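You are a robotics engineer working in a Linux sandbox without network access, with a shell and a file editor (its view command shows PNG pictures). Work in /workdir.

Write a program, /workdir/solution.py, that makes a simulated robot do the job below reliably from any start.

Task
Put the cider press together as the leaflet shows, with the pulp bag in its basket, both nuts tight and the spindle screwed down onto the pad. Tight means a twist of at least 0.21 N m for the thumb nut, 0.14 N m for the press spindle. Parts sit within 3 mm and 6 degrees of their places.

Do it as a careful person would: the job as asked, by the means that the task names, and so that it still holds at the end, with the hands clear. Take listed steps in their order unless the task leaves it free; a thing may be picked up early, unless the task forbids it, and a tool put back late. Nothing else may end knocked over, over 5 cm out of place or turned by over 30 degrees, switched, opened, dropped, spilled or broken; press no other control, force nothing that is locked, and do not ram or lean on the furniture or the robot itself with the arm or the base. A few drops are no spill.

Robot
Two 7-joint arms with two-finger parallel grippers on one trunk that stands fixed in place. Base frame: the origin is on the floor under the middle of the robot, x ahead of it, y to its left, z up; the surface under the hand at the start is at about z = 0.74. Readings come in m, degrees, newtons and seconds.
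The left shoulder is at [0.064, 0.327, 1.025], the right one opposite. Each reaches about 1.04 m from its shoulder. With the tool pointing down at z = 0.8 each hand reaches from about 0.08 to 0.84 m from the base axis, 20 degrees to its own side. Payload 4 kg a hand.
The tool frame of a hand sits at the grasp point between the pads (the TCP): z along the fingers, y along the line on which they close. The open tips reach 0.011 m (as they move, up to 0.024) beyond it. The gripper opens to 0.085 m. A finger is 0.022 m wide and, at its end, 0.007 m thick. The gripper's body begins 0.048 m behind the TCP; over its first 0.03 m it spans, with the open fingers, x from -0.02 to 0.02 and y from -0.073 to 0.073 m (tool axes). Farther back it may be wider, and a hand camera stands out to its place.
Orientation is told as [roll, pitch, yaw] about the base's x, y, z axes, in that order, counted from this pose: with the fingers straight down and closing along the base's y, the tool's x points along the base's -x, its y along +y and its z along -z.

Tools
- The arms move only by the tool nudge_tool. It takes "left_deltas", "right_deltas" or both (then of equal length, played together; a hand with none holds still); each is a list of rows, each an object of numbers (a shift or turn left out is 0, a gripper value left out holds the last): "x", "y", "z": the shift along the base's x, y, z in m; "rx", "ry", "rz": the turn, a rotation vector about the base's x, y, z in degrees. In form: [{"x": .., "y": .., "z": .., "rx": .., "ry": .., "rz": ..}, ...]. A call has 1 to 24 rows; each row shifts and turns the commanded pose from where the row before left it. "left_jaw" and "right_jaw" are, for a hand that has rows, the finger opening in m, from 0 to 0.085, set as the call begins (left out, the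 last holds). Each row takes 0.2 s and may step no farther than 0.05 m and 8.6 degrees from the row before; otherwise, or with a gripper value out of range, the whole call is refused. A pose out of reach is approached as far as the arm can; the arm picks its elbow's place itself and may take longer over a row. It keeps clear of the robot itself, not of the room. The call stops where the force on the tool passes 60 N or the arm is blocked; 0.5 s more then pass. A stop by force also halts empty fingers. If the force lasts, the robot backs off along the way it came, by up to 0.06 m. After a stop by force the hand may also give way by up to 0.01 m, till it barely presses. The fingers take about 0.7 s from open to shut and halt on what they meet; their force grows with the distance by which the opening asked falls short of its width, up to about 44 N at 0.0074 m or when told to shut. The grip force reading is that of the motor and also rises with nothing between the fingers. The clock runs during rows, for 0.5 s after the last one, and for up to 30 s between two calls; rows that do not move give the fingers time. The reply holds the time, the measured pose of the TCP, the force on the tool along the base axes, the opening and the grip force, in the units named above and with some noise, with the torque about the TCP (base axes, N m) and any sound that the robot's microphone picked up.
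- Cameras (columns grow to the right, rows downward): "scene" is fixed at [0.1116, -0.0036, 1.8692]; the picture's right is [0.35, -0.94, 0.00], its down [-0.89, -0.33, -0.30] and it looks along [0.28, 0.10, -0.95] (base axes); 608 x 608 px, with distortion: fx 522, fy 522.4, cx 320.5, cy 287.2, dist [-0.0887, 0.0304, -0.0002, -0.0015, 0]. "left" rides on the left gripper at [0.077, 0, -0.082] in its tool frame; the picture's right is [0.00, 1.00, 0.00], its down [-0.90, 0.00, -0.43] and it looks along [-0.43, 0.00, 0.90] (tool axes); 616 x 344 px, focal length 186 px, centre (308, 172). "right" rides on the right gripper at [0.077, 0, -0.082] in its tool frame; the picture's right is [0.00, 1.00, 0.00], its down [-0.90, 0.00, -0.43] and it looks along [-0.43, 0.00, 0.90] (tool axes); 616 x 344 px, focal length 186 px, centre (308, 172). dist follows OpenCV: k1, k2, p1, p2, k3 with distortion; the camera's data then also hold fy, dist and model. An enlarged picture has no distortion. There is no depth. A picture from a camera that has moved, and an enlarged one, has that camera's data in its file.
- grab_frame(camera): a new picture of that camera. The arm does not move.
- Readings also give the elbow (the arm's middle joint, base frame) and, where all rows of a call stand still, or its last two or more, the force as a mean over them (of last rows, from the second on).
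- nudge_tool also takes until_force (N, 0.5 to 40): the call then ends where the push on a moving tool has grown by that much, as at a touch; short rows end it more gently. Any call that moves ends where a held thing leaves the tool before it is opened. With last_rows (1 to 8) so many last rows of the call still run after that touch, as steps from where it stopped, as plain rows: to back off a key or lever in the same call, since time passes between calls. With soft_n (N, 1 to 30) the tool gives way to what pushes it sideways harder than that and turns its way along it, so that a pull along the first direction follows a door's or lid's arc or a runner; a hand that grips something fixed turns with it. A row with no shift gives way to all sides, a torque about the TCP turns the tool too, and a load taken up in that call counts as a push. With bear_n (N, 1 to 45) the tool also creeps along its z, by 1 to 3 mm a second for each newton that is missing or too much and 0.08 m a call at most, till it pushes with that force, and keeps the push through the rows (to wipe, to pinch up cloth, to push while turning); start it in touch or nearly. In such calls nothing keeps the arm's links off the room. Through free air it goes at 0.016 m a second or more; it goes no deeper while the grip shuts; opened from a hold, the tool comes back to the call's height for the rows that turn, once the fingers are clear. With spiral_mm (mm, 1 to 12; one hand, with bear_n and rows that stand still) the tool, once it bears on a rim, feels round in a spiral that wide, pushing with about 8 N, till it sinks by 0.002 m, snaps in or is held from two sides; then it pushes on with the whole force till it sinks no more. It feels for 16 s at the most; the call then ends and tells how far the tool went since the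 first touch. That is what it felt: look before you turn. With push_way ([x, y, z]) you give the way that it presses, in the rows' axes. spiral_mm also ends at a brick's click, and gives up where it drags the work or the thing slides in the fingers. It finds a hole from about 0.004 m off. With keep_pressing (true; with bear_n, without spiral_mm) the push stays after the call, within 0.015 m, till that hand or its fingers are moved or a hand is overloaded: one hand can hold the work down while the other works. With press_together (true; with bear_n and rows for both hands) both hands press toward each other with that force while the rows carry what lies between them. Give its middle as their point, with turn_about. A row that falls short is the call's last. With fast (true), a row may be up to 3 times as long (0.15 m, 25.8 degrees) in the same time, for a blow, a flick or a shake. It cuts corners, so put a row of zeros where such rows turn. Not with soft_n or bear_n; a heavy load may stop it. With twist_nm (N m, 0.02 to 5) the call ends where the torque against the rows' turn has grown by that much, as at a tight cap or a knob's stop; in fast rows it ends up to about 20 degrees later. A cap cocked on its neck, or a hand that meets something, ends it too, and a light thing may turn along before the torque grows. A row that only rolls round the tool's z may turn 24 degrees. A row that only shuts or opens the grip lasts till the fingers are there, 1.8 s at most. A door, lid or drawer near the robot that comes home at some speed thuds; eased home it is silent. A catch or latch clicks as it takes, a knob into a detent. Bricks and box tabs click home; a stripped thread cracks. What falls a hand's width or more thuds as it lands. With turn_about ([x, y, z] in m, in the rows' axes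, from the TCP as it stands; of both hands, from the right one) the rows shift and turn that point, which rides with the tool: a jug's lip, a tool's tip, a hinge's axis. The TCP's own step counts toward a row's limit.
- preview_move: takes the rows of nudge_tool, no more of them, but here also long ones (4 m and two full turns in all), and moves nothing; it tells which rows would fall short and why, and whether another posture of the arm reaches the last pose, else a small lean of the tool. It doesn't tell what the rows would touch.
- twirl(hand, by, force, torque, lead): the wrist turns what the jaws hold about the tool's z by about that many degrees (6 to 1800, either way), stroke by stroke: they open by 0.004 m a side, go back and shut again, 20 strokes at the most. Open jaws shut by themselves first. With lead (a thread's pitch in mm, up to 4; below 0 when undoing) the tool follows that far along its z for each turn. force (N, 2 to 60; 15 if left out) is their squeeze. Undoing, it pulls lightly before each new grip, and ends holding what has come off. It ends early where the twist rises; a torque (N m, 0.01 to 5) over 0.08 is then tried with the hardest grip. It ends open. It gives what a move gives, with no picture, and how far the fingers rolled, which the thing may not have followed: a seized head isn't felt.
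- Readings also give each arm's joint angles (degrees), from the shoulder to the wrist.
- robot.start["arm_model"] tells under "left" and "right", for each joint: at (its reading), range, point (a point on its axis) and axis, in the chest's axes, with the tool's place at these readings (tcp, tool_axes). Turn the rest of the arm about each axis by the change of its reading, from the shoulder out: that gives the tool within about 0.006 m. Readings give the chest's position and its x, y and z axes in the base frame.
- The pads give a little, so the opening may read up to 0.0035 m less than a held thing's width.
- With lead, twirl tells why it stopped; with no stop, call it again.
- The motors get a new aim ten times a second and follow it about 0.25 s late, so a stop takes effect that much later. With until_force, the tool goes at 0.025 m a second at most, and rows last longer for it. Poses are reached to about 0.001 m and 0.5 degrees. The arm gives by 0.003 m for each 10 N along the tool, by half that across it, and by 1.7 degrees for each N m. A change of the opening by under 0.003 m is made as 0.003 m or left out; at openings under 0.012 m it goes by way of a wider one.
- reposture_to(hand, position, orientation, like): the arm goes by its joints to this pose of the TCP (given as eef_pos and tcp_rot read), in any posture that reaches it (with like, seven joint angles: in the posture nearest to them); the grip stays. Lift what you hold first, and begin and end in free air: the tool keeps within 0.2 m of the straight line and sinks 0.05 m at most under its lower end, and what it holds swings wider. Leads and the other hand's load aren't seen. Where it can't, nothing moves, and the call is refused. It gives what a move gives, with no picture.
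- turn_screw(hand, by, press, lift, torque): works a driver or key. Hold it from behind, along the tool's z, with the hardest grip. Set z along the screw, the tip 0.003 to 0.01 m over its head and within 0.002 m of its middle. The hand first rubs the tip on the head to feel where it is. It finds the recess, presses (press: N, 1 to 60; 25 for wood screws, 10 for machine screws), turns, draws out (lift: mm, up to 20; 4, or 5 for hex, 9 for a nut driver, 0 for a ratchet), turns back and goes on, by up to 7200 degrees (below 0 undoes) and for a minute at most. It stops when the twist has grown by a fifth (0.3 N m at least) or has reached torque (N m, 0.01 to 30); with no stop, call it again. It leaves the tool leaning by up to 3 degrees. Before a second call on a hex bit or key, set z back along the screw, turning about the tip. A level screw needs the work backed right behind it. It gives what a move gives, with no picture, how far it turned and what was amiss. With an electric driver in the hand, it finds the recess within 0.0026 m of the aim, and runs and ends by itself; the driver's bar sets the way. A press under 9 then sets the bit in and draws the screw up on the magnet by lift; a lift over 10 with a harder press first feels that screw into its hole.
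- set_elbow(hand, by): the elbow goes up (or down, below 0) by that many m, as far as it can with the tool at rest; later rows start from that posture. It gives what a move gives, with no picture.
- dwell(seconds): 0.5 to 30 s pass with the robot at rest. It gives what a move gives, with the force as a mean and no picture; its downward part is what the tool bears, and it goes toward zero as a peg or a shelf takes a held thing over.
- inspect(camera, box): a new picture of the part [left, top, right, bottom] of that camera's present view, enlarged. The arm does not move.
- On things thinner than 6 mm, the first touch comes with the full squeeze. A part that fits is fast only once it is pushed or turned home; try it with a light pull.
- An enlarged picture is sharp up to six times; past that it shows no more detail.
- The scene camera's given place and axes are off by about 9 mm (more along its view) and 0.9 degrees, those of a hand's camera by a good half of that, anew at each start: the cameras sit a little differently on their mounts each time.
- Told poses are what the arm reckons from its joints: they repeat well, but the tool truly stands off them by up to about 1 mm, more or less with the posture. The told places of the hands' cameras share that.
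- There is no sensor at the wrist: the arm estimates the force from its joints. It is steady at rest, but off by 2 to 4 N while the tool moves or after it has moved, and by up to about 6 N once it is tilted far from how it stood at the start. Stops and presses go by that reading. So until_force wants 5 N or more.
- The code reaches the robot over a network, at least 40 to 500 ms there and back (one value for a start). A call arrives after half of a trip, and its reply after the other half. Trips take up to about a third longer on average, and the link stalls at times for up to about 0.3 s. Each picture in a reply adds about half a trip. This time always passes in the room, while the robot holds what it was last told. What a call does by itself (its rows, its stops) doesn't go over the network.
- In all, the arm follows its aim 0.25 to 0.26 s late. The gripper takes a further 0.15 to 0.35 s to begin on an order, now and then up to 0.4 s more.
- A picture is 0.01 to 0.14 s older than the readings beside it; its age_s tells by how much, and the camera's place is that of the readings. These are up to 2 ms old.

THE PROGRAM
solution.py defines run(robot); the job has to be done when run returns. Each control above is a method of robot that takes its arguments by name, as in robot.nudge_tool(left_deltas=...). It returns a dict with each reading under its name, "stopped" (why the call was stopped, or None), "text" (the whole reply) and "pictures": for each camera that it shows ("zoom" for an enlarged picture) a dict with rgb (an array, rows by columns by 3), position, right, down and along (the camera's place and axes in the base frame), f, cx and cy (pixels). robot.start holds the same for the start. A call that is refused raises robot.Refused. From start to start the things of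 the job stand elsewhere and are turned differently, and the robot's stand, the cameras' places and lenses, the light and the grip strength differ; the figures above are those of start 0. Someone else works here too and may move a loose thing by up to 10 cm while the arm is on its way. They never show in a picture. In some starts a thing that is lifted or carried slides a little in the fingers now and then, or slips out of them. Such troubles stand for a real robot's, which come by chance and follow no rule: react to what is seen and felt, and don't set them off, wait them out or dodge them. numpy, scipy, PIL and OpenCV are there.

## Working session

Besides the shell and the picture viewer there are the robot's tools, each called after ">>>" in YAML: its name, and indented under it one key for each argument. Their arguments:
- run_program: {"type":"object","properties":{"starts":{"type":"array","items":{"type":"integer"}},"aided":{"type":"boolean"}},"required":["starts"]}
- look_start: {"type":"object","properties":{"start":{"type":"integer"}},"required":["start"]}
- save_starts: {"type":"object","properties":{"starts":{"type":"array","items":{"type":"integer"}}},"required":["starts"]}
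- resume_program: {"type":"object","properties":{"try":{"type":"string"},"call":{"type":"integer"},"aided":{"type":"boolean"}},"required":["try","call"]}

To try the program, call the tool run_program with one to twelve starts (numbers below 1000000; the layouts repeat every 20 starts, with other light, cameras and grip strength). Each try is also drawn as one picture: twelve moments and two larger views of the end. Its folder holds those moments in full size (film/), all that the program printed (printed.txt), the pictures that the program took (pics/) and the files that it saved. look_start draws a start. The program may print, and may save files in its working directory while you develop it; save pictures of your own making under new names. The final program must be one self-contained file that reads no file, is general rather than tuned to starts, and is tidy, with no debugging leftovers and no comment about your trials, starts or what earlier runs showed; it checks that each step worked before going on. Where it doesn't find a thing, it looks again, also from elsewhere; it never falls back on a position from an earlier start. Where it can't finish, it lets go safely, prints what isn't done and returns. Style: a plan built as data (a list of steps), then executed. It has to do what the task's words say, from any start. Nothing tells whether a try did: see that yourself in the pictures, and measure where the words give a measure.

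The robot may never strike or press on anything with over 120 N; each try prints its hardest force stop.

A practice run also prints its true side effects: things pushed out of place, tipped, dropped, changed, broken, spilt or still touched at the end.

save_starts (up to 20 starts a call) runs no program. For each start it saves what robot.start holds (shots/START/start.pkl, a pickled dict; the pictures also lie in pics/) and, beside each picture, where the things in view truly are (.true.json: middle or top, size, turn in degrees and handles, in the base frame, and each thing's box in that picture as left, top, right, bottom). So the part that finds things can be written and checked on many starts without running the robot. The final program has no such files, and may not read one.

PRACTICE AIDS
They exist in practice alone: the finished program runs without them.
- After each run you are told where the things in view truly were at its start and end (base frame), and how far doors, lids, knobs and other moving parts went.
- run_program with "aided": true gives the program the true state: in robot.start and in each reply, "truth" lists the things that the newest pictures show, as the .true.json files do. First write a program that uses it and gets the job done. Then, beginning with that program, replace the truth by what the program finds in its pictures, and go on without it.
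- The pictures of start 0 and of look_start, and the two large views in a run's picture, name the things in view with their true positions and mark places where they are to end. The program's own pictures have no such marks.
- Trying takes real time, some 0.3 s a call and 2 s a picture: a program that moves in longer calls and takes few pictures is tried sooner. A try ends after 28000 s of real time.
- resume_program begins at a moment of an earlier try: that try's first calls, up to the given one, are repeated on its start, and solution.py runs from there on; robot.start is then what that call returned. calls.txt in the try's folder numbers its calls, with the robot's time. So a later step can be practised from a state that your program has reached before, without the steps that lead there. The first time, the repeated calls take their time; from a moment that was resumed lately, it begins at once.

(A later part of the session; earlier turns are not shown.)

```bash
cd /workdir && wc -l src/*.py && cat src/a_geom.py src/b_parts.py src/c_view.py
```

```text
  144 src/a_geom.py
  210 src/b_parts.py
  225 src/c_view.py
  219 src/d_find.py
  286 src/e_arm.py
  430 src/f_work.py
   57 src/g_plan.py
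   10 src/z_main.py
 1581 total
import copy
import dataclasses
import functools
import itertools
import math
import re

import cv2
import numpy as np
from scipy.spatial.transform import Rotation

# ---------------------------------------------------------------- geometry

TABLE = 0.74
UP = np.array([0.0, 0.0, 1.0])
TOOL_DOWN = np.diag([-1.0, 1.0, -1.0])


def turn(vector):
    """Rotation matrix of a rotation vector in degrees."""
    return Rotation.from_rotvec(np.asarray(vector, float), degrees=True).as_matrix()


def rotvec(matrix):
    return Rotation.from_matrix(matrix).as_rotvec(degrees=True)


def wrap(angle, period=360.0):
    return (angle + period / 2) % period - period / 2


def unit(vector):
    return vector / np.linalg.norm(vector, axis=-1, keepdims=True).clip(1e-12)


def frame(position=(0, 0, 0), rotation=None, yaw=0.0):
    """A pose as a 4 x 4 matrix."""
    pose = np.eye(4)
    pose[:3, :3] = turn([0, 0, yaw]) @ (np.eye(3) if rotation is None else rotation)
    pose[:3, 3] = position
    return pose


def inverse(pose):
    return frame(-pose[:3, :3].T @ pose[:3, 3], pose[:3, :3].T)


def apply(pose, points):
    return np.asarray(points, float) @ pose[:3, :3].T + pose[:3, 3]


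def shifted(pose, shift):
    return frame(pose[:3, 3] + shift, pose[:3, :3])


def raised(pose, height):
    return shifted(pose, UP * height)


def at_height(pose, z):
    return raised(pose, z - pose[2, 3])


def yaw_of(pose):
    """Heading of the pose's y axis, counted from the base's y."""
    return math.degrees(math.atan2(-pose[0, 1], pose[1, 1]))


def lean_of(pose):
    """Angle between the pose's z axis and the vertical line."""
    return math.degrees(math.acos(min(1.0, abs(pose[2, 2]))))


def apart(a, b):
    """Level distance between two poses."""
    return float(np.linalg.norm(a[:2, 3] - b[:2, 3]))


def lathe(profile, sides=32, at=(0, 0), flats=False):
    """Faces of a turned shape; the profile (radius, z in mm) runs anticlockwise."""
    angles = np.arange(sides + 1) * 2 * math.pi / sides
    grow = 1 / math.cos(math.pi / sides) if flats else 1.0
    rings = [np.c_[at[0] + grow * r * np.cos(angles), at[1] + grow * r * np.sin(angles),
                   np.full(sides + 1, z)] / 1000 for r, z in profile]
    return [np.array([a[k], a[k + 1], b[k + 1], b[k]])
            for a, b in zip(rings, rings[1:]) for k in range(sides)]


def rod(radius, low, high, sides=20, at=(0, 0)):
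    return lathe([(0, low), (radius, low), (radius, high), (0, high)], sides, at)


def prism(outline, low, high):
    """Faces of an upright prism on a convex anticlockwise outline (mm)."""
    bottom, top = (np.c_[np.array(outline, float), np.full(len(outline), z)] / 1000 for z in (low, high))
    walls = [np.array([bottom[k - 1], bottom[k], top[k], top[k - 1]]) for k in range(len(outline))]
    return walls + [top, bottom[::-1]]


def box(x, y, z):
    return prism([(x[0], y[0]), (x[1], y[0]), (x[1], y[1]), (x[0], y[1])], *z)


def moved(faces, pose):
    return [apply(pose, face) for face in faces]


class Shape:
    """A mesh: its triangles hide things, its creases and outlines are matched to pictures."""

    def __init__(self, faces, blank=(), lines=(), behind_fingers=True):
        self.behind_fingers = behind_fingers
        edges, triangles = {}, []
        for face, traced in [(f, True) for f in faces] + [(f, False) for f in blank]:
            normal = np.cross(face - face[0], np.roll(face, -1, 0) - face[0]).sum(0)
            if np.linalg.norm(normal) < 1e-10:
                continue
            triangles += [face[[0, k, k + 1]] for k in range(1, len(face) - 1)]
            keys = [tuple(np.rint(p * 1e5).astype(int)) for p in face]
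            for a, b in zip(keys, keys[1:] + keys[:1]):
                if traced and a != b:
                    edges.setdefault((min(a, b), max(a, b)), []).append(unit(normal))
        self.triangles = np.array(triangles)
        ends = [np.array(key) / 1e5 for key in edges] + [np.array(line) for line, _ in lines]
        normals = [(n[0], n[-1]) for n in edges.values()] + [(n, n) for _, n in lines]
        self.ends = np.array(ends).reshape(-1, 2, 3)
        self.normals = np.array(normals, float).reshape(-1, 2, 3)
        self.crease = (self.normals[:, 0] * self.normals[:, 1]).sum(1) < 0.8
        self.crease |= np.array([len(n) == 1 for n in edges.values()] + [True] * len(lines), bool)
        points = self.triangles.reshape(-1, 3)
        self.low, self.high = points.min(0), points.max(0)

    def dots(self, spacing):
        """Points all over the surface."""
        count = math.ceil(np.linalg.norm(self.triangles - np.roll(self.triangles, 1, 1), axis=2).max() / spacing)
        shares = np.array([(a, b, count - a - b) for a in range(count + 1) for b in range(count + 1 - a)]) / count
        points = np.einsum("sk,tki->sti", shares, self.triangles).reshape(-1, 3)
        points = np.concatenate([self.triangles.reshape(-1, 3), points])
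        return points[np.unique(np.floor(points / spacing), axis=0, return_index=True)[1]]

    def corners(self):
        return np.array([[x, y, z] for x in (self.low[0], self.high[0])
                         for y in (self.low[1], self.high[1]) for z in (self.low[2], self.high[2])])

# ---------------------------------------------------------------- the parts (mm, z from the underside)

def loop(points, normal=UP):
    """Lines drawn round a flat outline."""
    points = np.asarray(points, float) / 1000
    return [((points[k - 1], points[k]), normal) for k in range(len(points))]


def circle(radius, z, at=(0, 0), sides=24):
    angles = np.arange(sides) * 2 * math.pi / sides
    return loop(np.c_[at[0] + radius * np.cos(angles), at[1] + radius * np.sin(angles), np.full(sides, z)])


def rectangle(x, y, z):
    return loop([(x[0], y[0], z), (x[1], y[0], z), (x[1], y[1], z), (x[0], y[1], z)])


def base_shape(floor=36, rim=50, boss=42, post=118.3, shoulder=157, arm=29, outer=92, inner=88, flat=43.2):
    wall = [f for f in lathe([(outer - 3, floor), (outer, rim), (inner, rim), (inner - 4, floor)], 24)]
    wall = [f for f in wall if not (f[:, 1].mean() < 0 and abs(f[:, 0].mean()) < 0.015)]
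    faces = lathe([(flat + 1.3, boss - 3), (flat, boss), (0, boss)], 8, flats=True)
    lines = []
    blank = wall + rod(outer - 3, floor - 6, floor, 24) + box((-15, 15), (-114, -85), (floor - 4, rim - 0.5))
    for radius in (outer, inner):
        lines += [line for line in circle(radius, rim) if line[0][0][1] + line[0][1][1] > -0.172]
    for side in (-1, 1):
        at = (side * post, 0)
        faces += lathe([(7, arm), (7, shoulder), (4, shoulder), (4, 181), (3, 182), (0, 182)], 16, at)
        blank += box(sorted((side * 85, side * 134)), (-15, 15), (arm - 8, arm))
        corners = [(side * 96, -15, arm), (side * 134, -15, arm), (side * 134, 15, arm), (side * 96, 15, arm)]
        lines += loop(corners)[1:] + loop([(side * 14.5, -92, rim), (side * 14.5, -114, rim)])[1:]
    return Shape(faces, blank, lines)


def ring_shape():
    lines = []
    for k in range(8):
        place = frame(yaw=22.5 + 45 * k)
        lines += [(apply(place, line), n) for line, n in rectangle((48, 60), (-18, 18), 24)]
    return Shape(lathe([(45.5, 0), (62.5, 0), (62.5, 24), (45.5, 24), (45.5, 0)], 8, flats=True), lines=lines)


def hoop_shape(lip=49.6, outer=62.5, top=21, under=18, skirt=65.5, waist=6):
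    seen = lathe([(skirt, 0), (outer, waist), (outer, top), (lip, top), (lip, under)], 8, flats=True)
    return Shape(seen, lathe([(lip, under), (59.5, under), (59.5, waist), (skirt, 0)], 8, flats=True))


def stave_shape(bevel=0.7, run=1.5):
    body = [(16.5 - bevel, 4.5 - bevel, 0), (16.5, 4.5, run), (16.5, 4.5, 92 - run), (16.5 - bevel, 4.5 - bevel, 92)]
    rings = [np.array([(-x, -y, z), (x, -y, z), (x, y, z), (-x, y, z)]) / 1000 for x, y, z in body]
    walls = [np.array([a[k - 1], a[k], b[k], b[k - 1]]) for a, b in zip(rings, rings[1:]) for k in range(4)]
    return Shape(walls + [rings[-1], rings[0][::-1]])


def bag_shape(body=40.3, shoulder=60, neck=7, top=63, crown=10.8):
    return Shape(lathe([(body - 3, 0), (body, 8), (body, shoulder - 6), (body - 7, shoulder + 3)], 24)
                 + lathe([(neck, top + 8), (crown, 88), (0, 88)], 16),
                 lathe([(body - 7, shoulder + 3), (neck, top), (neck, top + 8)], 24))


def beam_shape(waist=30, end=12, hole=118.3, bush=13, bore=6.3):
    half = [(waist, -17), (134, -end), (134, end), (waist, 17)]
    lines = circle(bush, 16) + circle(bore, 16) + circle(4.7, 16, (hole, 0)) + circle(4.7, 16, (-hole, 0))
    return Shape(prism(half + [(-x, -y) for x, y in half], 0, 16), lines=lines)


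def spindle_shape(shaft=5.8, neck=64, top=85, head=12.3, bar=75, thick=4, half=40):
    across = frame([0, 0, bar / 1000], turn([0, 90, 0]))
    return Shape(lathe([(0, 0), (shaft - 1, 0), (shaft, 1), (shaft, neck), (head, neck), (head, top - 1),
                        (head - 1, top), (0, top)], 20) + moved(rod(thick, -half, half, 14), across))


def rack_shape(top=27, half=135.5, near=-47, far=92, hole=72):
    return Shape(box((-half, half), (near, far), (0, top)), lines=rectangle((-6.6, 6.6), (hole - 6.6, hole + 6.6), top))


def pad_shape(under=7, spigot=16):
    return Shape(lathe([(0, 0), (spigot, 0), (spigot, under), (22, under), (22, 15), (21, 16), (0, 16)]), lines=circle(8, 16))


def plate_shape():
    return Shape(lathe([(17, 0), (44, 0), (46, 2), (46, 12), (25, 12), (25, 30), (17, 30), (17, 0)]))


def nut_shape():
    return Shape(lathe([(4, 0), (14.3, 0), (14.3, 14), (4, 14), (4, 0)], 24))


def leaflet_shape():
    slope = frame(rotation=turn([0, -60, 0]))
    rules = [((8, y, 0), (272, y, 0)) for y in range(-200, 201, 100)]
    rules += [((x, -200, 0), (x, 200, 0)) for x in range(96, 273, 88)]
    lines = [line for line, _ in rectangle((0, 320), (-210, 210), 0)[1:]] + list(np.array(rules) / 1000)
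    strips = [face for x in range(0, 320, 10) for face in box((x, x + 10), (-210, 210), (-1, 0))[4:5]]
    return Shape([], moved(strips, slope), [(apply(slope, line), slope[:3, 2]) for line in lines])


def apple_shape():
    return Shape(lathe([(0, 0), (25, 3), (39, 22), (41, 42), (35, 63), (18, 76), (0, 80)], 16))


def reach_of_tips(opening):
    """How far the finger tips stand beyond the TCP at this opening."""
    return math.sqrt(0.0575 ** 2 - (opening / 2 - 0.0055) ** 2) - 0.0332


def pads_shape(opening, half=11, thick=7.2, short=1.5, length=37.5, inner=0):
    gap, tip = 500 * opening + inner, 1000 * reach_of_tips(opening)
    return Shape([face for y in ((gap, gap + thick), (-gap - thick, -gap))
                  for face in box((-half, half), y, (tip - length, tip - short))], behind_fingers=False)


@functools.lru_cache(None)
def fingers(opening):
    """The gripper in its own frame, a little larger than it is."""
    gap, tip = 500 * opening, 1000 * reach_of_tips(opening)
    faces = box((-22, 22), (-40, 40), (-120, -48))
    for side in (-1, 1):
        for x, y, z in (((-12, 12), (gap - 0.7, gap + 8.5), (tip - 39, tip)),
                        ((-9, 9), (gap + 6, gap + 16), (tip - 45, tip - 4)),
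                        ((-21, 21), (gap, gap + 22), (tip - 60, tip - 36)),
                        ((-21, 21), (gap, 75), (-80, tip - 52))):
            faces += box(x, sorted((side * y[0], side * y[1])), z)
    return Shape([], faces)


@functools.lru_cache(None)
def hand_dots(opening):
    """Points on the fingers' ends, and on the rest of the hand with its camera and wrist."""
    gap, tip = 500 * opening, 1000 * reach_of_tips(opening)
    ends, rest = [], box((-21, 21), (-42, 42), (-78, -48)) + rod(46, -300, -78, 12) + box((40, 112), (-24, 24), (-125, -68))
    for side in (-1, 1):
        for faces, x, y, z in ((ends, 11, (gap, gap + 7.5), (tip - 38, tip)),
                               (ends, 8, (gap + 7, gap + 13), (tip - 38, tip - 9)),
                               (rest, 20, (gap, gap + 22), (tip - 55, tip - 38)),
                               (rest, 20, (gap, gap + 32), (tip - 70, tip - 47)),
                               (rest, 20, (gap, 62 + gap / 4), (-95, tip - 70))):
            faces += box((-x, x), sorted((side * y[0], side * y[1])), z)
    return Shape([], ends).dots(0.004), Shape([], rest).dots(0.012)


@dataclasses.dataclass
class Grip:
    """A way to take a thing between the fingers (mm, in the thing's frame)."""
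    point: tuple
    across: tuple                       # the line on which the fingers close
    width: float
    opening: float                      # on the way to it and from it
    depth: float                        # how far the fingers reach down past the point
    pitches: tuple = (0, 8, -8, 16, -16, 24, -24)


@dataclasses.dataclass(eq=False)
class Kind:
    """A sort of thing: what it looks like, how it may lie on the table and how it is taken."""
    name: str
    shape: Shape
    period: float                       # the turn after which it looks the same; 0 if it is round
    cues: tuple                         # weights of paint and of edges in the search for it
    paint: tuple = None                 # hue, its spread and the saturation; None for dark grey
    painted: Shape = None               # the portion that has the paint, if it is not the whole
    grips: tuple = ()
    rests: tuple = (np.eye(4),)         # upright first, then the ways in which it may lie
    lying_grips: tuple = ()
    stands: tuple = ((0.013, 0.011, -0.006), (0, 0, 0))     # from where the hand looks at its place (tool axes)

    def dots(self):
        return self.shape.dots(0.012)

    def turns(self):
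        """The turns about its axis that leave it the same."""
        return [frame(yaw=yaw) for yaw in np.arange(0, 360, self.period or 15)]


X_AXIS, Y_AXIS, Z_AXIS = np.eye(3)
GREEN = (148, 42, 0.26)
FLAT = turn([0, 0, 22.5]) @ X_AXIS      # the direction of an octagon's first flat
TILTS = (45, -45, 52, -52, 38, -38, 58, -58)
POCKETS = Shape([face for k in range(8) for face in moved(box((49, 59), (-17, 17), (0, 24)), frame(yaw=22.5 + 45 * k))])

BASE = Kind("press base", base_shape(), 360, (0.75, 0.75), GREEN)
RACK = Kind("rack", rack_shape(), 360, (0.7, 0.7), (10, 15, 0.35))
LEAFLET = Kind("leaflet", leaflet_shape(), 360, (0, 1.7))
APPLE = Kind("apple", apple_shape(), 0, (1.5, 0), (28, 30, 0.5))
RING = Kind("pocket ring", ring_shape(), 45, (2, 1), None, POCKETS,
            [Grip(54 * FLAT + 24 * UP, FLAT, 17, 32, 14)])
STAVE = Kind("stave", stave_shape(), 180, (0.8, 0.8), (38, 12, 0.35), None,
             [Grip((0, 0, 92), Y_AXIS, 9, 22, 22)])
HOOP = Kind("top hoop", hoop_shape(), 45, (0, 2), None, None,
            [Grip(56 * FLAT + 21 * UP, FLAT, 13, 28, 11)])
BAG = Kind("pulp bag", bag_shape(), 0, (1, 1), (39, 12, 0.16), None,
           [Grip((0, 0, 88), Y_AXIS, 19, 38, 16)])
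PLATE = Kind("pressing plate", plate_shape(), 0, (0.67, 0.67), (28, 9, 0.33), None,
             [Grip((0, 0, 30), Y_AXIS, 50, 62, 14)])
PAD = Kind("pressure pad", pad_shape(), 0, (0.62, 0.62), GREEN, None,
           [Grip((0, 0, 16), Y_AXIS, 44, 58, 7.5)])
BEAM = Kind("cross beam", beam_shape(), 180, (0.67, 0.67), GREEN, None,
            [Grip((0, 0, 16), Y_AXIS, 34, 50, 13)], stands=((0.025, 0.045, 0), (0.015, -0.045, 0)))
NUT = Kind("thumb nut", nut_shape(), 0, (0.52, 0.52), (50, 12, 0.6), None,
           [Grip((0, 0, 14), Y_AXIS, 28.6, 44, 10.5)])
SPINDLE = Kind("spindle", spindle_shape(), 180, (1, 1), GREEN, Shape(rod(12.3, 64, 85)),
               [Grip((0, 0, 85), turn([0, 0, 20]) @ Y_AXIS, 24.6, 42, 17)],
               (np.eye(4), frame([0, 0.074, 0.0048], turn([84.5, 0, 0]))),
               [Grip((0, 0, 32), X_AXIS, 11.6, 24, 10, TILTS)]
               + [Grip((0, 0, z), X_AXIS, 11.6, 22, 10) for z in (48, 30, 14)]
               + [Grip((x, 0, 75), Z_AXIS, 8, 20, 10) for x in (28, -28)])

RACK_SLOTS = [frame([x, y, 0.006]) for y in (-0.0225, 0.0225) for x in (-0.099, -0.033, 0.033, 0.099)]
RACK_HOLE = frame([0, 0.072, 0.006])
# ---------------------------------------------------------------- pictures

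MOUNT = frame([0.077, 0, -0.081], unit(np.array([[0, 1, 0], [-0.9026, 0, -0.4304], [-0.4304, 0, 0.9026]])).T)
FOCAL, FULL_VIEW = 185.5, np.array([616, 344])


class View:
    """A picture of a hand camera; `mount` is that camera's shared correction."""

    def __init__(self, picture, mount, opening, load=()):
        self.rgb = picture["rgb"]
        self.f, self.centre = picture["f"], np.array([picture["cx"], picture["cy"]]) - 0.5
        axes = np.array([picture["right"], picture["down"], picture["along"]]).T
        self.told = frame(picture["position"], Rotation.from_matrix(axes).as_matrix())
        self.tool = self.told @ inverse(MOUNT)
        self.mount, self.opening = mount, opening
        self.hand = [(fingers(round(opening, 3)), self.tool)] + [(shape, self.tool @ hold) for shape, hold in load]
        self.size = np.array(self.rgb.shape[1::-1])
        light = np.log(cv2.GaussianBlur(self.rgb.astype(np.float32), (0, 0), 0.9) + 14)
        grey = light.mean(2, keepdims=True)
        channels = np.concatenate([grey, 1.6 * (light - grey)], 2)
        self.channels = channels - np.median(channels[grey[..., 0] >= np.median(grey)], 0)
        self.slopes = [[cv2.Sobel(channels, cv2.CV_32F, dx, 1 - dx, ksize=3, scale=1 / 8) for dx in (1, 0)]]
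        self.grain = float(np.median(np.linalg.norm(self.slopes[0][0][::3, ::3], axis=2)))

    @property
    def pose(self):
        return self.told @ self.mount

    def shared_with(self, other):
        """This view with only the edges that another has too: those of what rides with the hand."""
        view = copy.copy(self)
        view.slopes = self.slopes + other.slopes
        return view

    def free(self, solids, z):
        """A mask of the pixels at which neither the hand nor these solids hide a level."""
        mask = np.ones(self.rgb.shape[:2], np.uint8)
        triangles = np.concatenate([apply(pose, shape.triangles) for shape, pose in [*self.hand, *solids]])
        pixels, depth = self.project(triangles[triangles[..., 2].min(1) > z])
        for corners in pixels[(depth > 0.005).all(1)]:
            cv2.fillConvexPoly(mask, np.rint(corners).astype(np.int32), 0)
        return mask

    def project(self, points):
        """Pixels and depths of points."""
        local = apply(inverse(self.pose), points)
        depth = local[..., 2]
        return local[..., :2] / depth.clip(1e-3)[..., None] * self.f + self.centre, depth

    def on_level(self, pixels, z):
        """Where the rays of pixels meet a level plane."""
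        pixels = np.asarray(pixels, float)
        rays = np.concatenate([(pixels - self.centre) / self.f, np.ones_like(pixels[..., :1])], -1)
        rays = rays @ self.pose[:3, :3].T
        return self.pose[:3, 3] + rays * ((z - self.pose[2, 3]) / rays[..., 2].clip(None, -1e-3))[..., None]

    def inside(self, pixels, margin=3):
        return ((pixels >= margin) & (pixels <= self.size - 1 - margin)).all(-1)

    def contrast(self, pixels, normals, steps):
        """Strength of the picture's edges across the normals, at steps (px) along them."""
        tangents = normals[:, ::-1] * [1, -1]
        rows = [np.float32((pixels + side * tangents)[:, None] + normals[:, None] * steps[None, :, None])
                for side in (-1.5, 0, 1.5)]
        totals = [sum(cv2.remap(slopes[axis], where, None, cv2.INTER_LINEAR) * normals[:, None, None, axis]
                      for where in rows for axis in (0, 1)) for slopes in self.slopes]
        return np.linalg.norm(totals, axis=3).min(0) / 3

    def hidden(self, points, triangles):
        """Which points lie behind one of the triangles."""
        camera = self.pose[:3, 3]
        a, b, c = (triangles[:, k] - camera for k in range(3))
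        volume = (np.cross(a, b) * c).sum(1)
        pixels, depth = self.project(triangles)
        off = ((pixels < 0).all(1) | (pixels > self.size).all(1)).any(1) & (depth > 0).all(1)
        keep = (volume < -1e-13) & ~off & (depth > 0).any(1)
        a, b, c, volume = a[keep], b[keep], c[keep], volume[keep, None]
        rays = (points - camera).astype(np.float32)
        u, v, w = (rays @ (np.cross(p, q) / volume).T.astype(np.float32) for p, q in ((b, c), (c, a), (a, b)))
        beyond = 1 + 0.0008 / np.linalg.norm(rays, axis=1, keepdims=True)
        return ((u >= 0) & (v >= 0) & (w >= 0) & (u + v + w > beyond)).any(1)

    def outline(self, shape, pose, blockers=(), most=500):
        """Points on the shape's edges that this picture shows, and their directions (shape's frame)."""
        camera = apply(inverse(pose), self.pose[:3, 3])
        facing = np.einsum("eki,ei->ek", shape.normals, camera - shape.ends.mean(1)) > 0
        ends = shape.ends[(shape.crease & facing.any(1)) | (facing[:, 0] != facing[:, 1])]
        pixels, depth = self.project(apply(pose, ends))
        lengths = np.linalg.norm(np.diff(pixels.clip(-200, self.size + 200), axis=1)[:, 0], axis=1)
        lengths *= (depth > 0.02).all(1)
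        if lengths.sum() < 10:
            return np.zeros((0, 3)), np.zeros((0, 3))
        total = np.cumsum(lengths)
        marks = np.arange(1.0, total[-1], max(2.0, total[-1] / (2 * most)))
        index = np.searchsorted(total, marks)
        along = ends[index, 1] - ends[index, 0]
        points = ends[index, 1] - along * ((total[index] - marks) / lengths[index])[:, None]
        seen = self.inside(self.project(apply(pose, points))[0])
        points, along = points[seen], along[seen]
        solids = [(shape, pose), *blockers]
        if shape.behind_fingers:
            solids += [(s, p) for s, p in self.hand if s is not shape]
        seen = ~self.hidden(apply(pose, points), np.concatenate([apply(p, s.triangles) for s, p in solids]))
        return points[seen], unit(along[seen])


class Trace:
    """The edges that a picture has across a shape's outline."""

    def __init__(self, view, outline, pose, axes, reach):
        points, along = apply(pose, outline[0]), outline[1] @ pose[:3, :3].T
        camera = view.pose
        self.pixels, depth = view.project(points)
        normals = unit(view.project(points + 1e-4 * along)[0] - self.pixels)[:, ::-1] * [1, -1]
        local = apply(inverse(camera), points)
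        pull = np.c_[normals, -(normals * local[:, :2]).sum(1) / depth] * (view.f / depth)[:, None]
        world = pull @ camera[:3, :3].T
        self.by_pose = np.c_[world @ axes[:3, :3] / 1000, np.radians(np.cross(points - axes[:3, 3], world) @ axes[:3, :3])]
        self.by_mount = -np.c_[pull / 1000, np.radians(np.cross(local, pull))]
        self.steps = np.arange(-reach - 1, reach + 2.0)
        strength = view.contrast(self.pixels, normals, self.steps)
        left, middle, right = strength[:, :-2], strength[:, 1:-1], strength[:, 2:]
        floor = 0.008 + 2.5 * view.grain
        self.peaks = ((middle > left) & (middle >= right)) * middle ** 2 / (middle ** 2 + floor ** 2)
        self.places = self.steps[1:-1] + (0.5 * (right - left) / (2 * middle - left - right).clip(1e-9)).clip(-0.5, 0.5)

    def nearest(self, width):
        """Offset of the likeliest edge at each point, and how well it matches."""
        match = self.peaks * np.exp(-0.5 * (self.places / width) ** 2)
        rows, best = np.arange(len(match)), match.argmax(1)
        return self.places[rows, best], match[rows, best]

    def votes(self, moves, width):
        """How well the edges match after each of these small moves."""
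        span = self.peaks.shape[1]
        offsets = np.arange(span) - span // 2
        spread = np.zeros_like(self.peaks)
        for shift in range(-math.ceil(2 * width), math.ceil(2 * width) + 1):
            gap = np.roll(self.places, shift, 1) - offsets
            spread = np.maximum(spread, np.roll(self.peaks, shift, 1) * np.exp(-0.5 * (gap / width) ** 2))
        index = np.rint(self.by_pose @ moves.T).astype(int).clip(-(span // 2), span // 2) + span // 2
        return np.take_along_axis(spread, index, 1).sum(0)


def nudged(pose, axes, move):
    """The pose after a shift (mm) along these axes and a turn (degrees) about them."""
    return axes @ frame(move[:3] / 1000, turn(move[3:])) @ inverse(axes) @ pose


def sweep(shape, pose, views, span, axes=None, blockers=()):
    """The pose within the span (mm, degrees) whose outline lies on most edges."""
    span = np.array(span, float)
    axes = frame(pose[:3, 3]) if axes is None else axes
    for _ in range(2):
        outlines = [(v, v.outline(shape, pose, blockers, 250)) for v in views]
        outlines = [(v, o) for v, o in outlines if len(o[0])]
        if not outlines:
            break
        rates = np.abs(np.concatenate([Trace(v, o, pose, axes, 1).by_pose for v, o in outlines]))
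        rates = np.percentile(rates, 85, axis=0)
        width = 1.5
        while np.prod(2 * np.ceil(span * rates / width) + 1) > 6000:
            width *= 1.15
        counts = np.ceil(span * rates / width).astype(int)
        grids = [np.linspace(-s, s, 2 * n + 1) if n else [0.0] for s, n in zip(span, counts)]
        moves = np.stack(np.meshgrid(*grids), -1).reshape(-1, 6)
        reach = math.ceil(np.linalg.norm(span * rates) + 2 * width)
        votes = sum(Trace(v, o, pose, axes, reach).votes(moves, 0.8 * width) for v, o in outlines)
        pose = nudged(pose, axes, moves[votes.argmax()])
        span = np.minimum(span, np.maximum(0.3 * span, 2 * span / counts.clip(1)))
    return pose


def fit(shape, pose, views, doubt, axes=None, blockers=(), pad_views=(), widths=(4, 3, 2, 1.5, 1.2, 1.2)):
    """Lay a shape's outline on the pictures' edges; gives its pose and the share of the outline that matches.

    doubt holds how far each shift (mm) and turn (degrees) is expected to be off. With pictures of the
    finger pads the views' common mount is corrected as well.
    """
    doubt = np.r_[doubt, np.array([3, 3, 3, 0.5, 0.5, 0.5]) * bool(pad_views)]
    axes = frame(pose[:3, 3]) if axes is None else axes
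    pads = [(v, v.outline(pads_shape(v.opening), v.tool)) for v in pad_views]
    gone, share = np.zeros(12), 0.0
    for count, width in enumerate(widths):
        if count % 3 == 0:
            outlines = [(v, v.outline(shape, pose, blockers)) for v in views]
        traces = [Trace(v, o, pose, axes, math.ceil(3 * width)) for v, o in outlines if len(o[0])]
        if sum(len(t.pixels) for t in traces) < 12:
            return pose, 0.0
        for view, outline in pads:
            traces.append(Trace(view, outline, view.tool, axes, math.ceil(3 * width)))
            traces[-1].by_pose *= 0
        offsets, matches = np.concatenate([t.nearest(width) for t in traces], 1)
        rates = np.concatenate([np.c_[t.by_pose, t.by_mount] for t in traces]) * doubt
        weighted = rates.T * (matches / (4 * width ** 2))
        step = np.linalg.solve(weighted @ rates + np.eye(12), weighted @ offsets - gone)
        gone += step
        pose, share = nudged(pose, axes, (step * doubt)[:6]), float(matches.mean())
        if pad_views:
            views[0].mount[:] = views[0].mount @ nudged(np.eye(4), np.eye(4), (step * doubt)[6:])
    return pose, share


def mount_by_pads(view):
    """Shift the camera's mount so that the finger pads are seen where they are."""
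    shape = pads_shape(view.opening)
    for span in (15, 4):
        axes = frame(apply(view.tool, [0, 0, 0]), view.pose[:3, :3])
        seen = sweep(shape, view.tool, [view], (span, span, 1.3 * span, 0, 0, 0), axes)
        view.mount[:3, 3] -= (seen[:3, 3] - view.tool[:3, 3]) @ view.told[:3, :3]


def mount_by_turns(views, poses):
    """Turn the camera's mount about the TCP so that a thing's poses, as seen from several sides, agree; gives that pose."""
    rates, places = [], []
    for view, pose in zip(views, poses):
        ray = pose[:3, 3] + 0.05 * UP - view.pose[:3, 3]
        moves = np.radians(np.cross(view.tool[:3, :3].T[:2], pose[:3, 3] + 0.05 * UP - view.tool[:3, 3]))
        rates.append(np.c_[np.eye(2), -(moves - np.outer(moves[:, 2] / ray[2], ray))[:, :2].T])
        places.append(pose[:2, 3])
    rates = np.concatenate([*rates, np.eye(4)[2:] * 0.0005])
    x, y, *tilt = np.linalg.lstsq(rates, np.concatenate([*places, [0, 0]]), rcond=None)[0]
    views[0].mount[:] = inverse(MOUNT) @ frame(rotation=turn([*tilt, 0])) @ MOUNT @ views[0].mount
    return frame([x, y, TABLE], poses[0][:3, :3])
```

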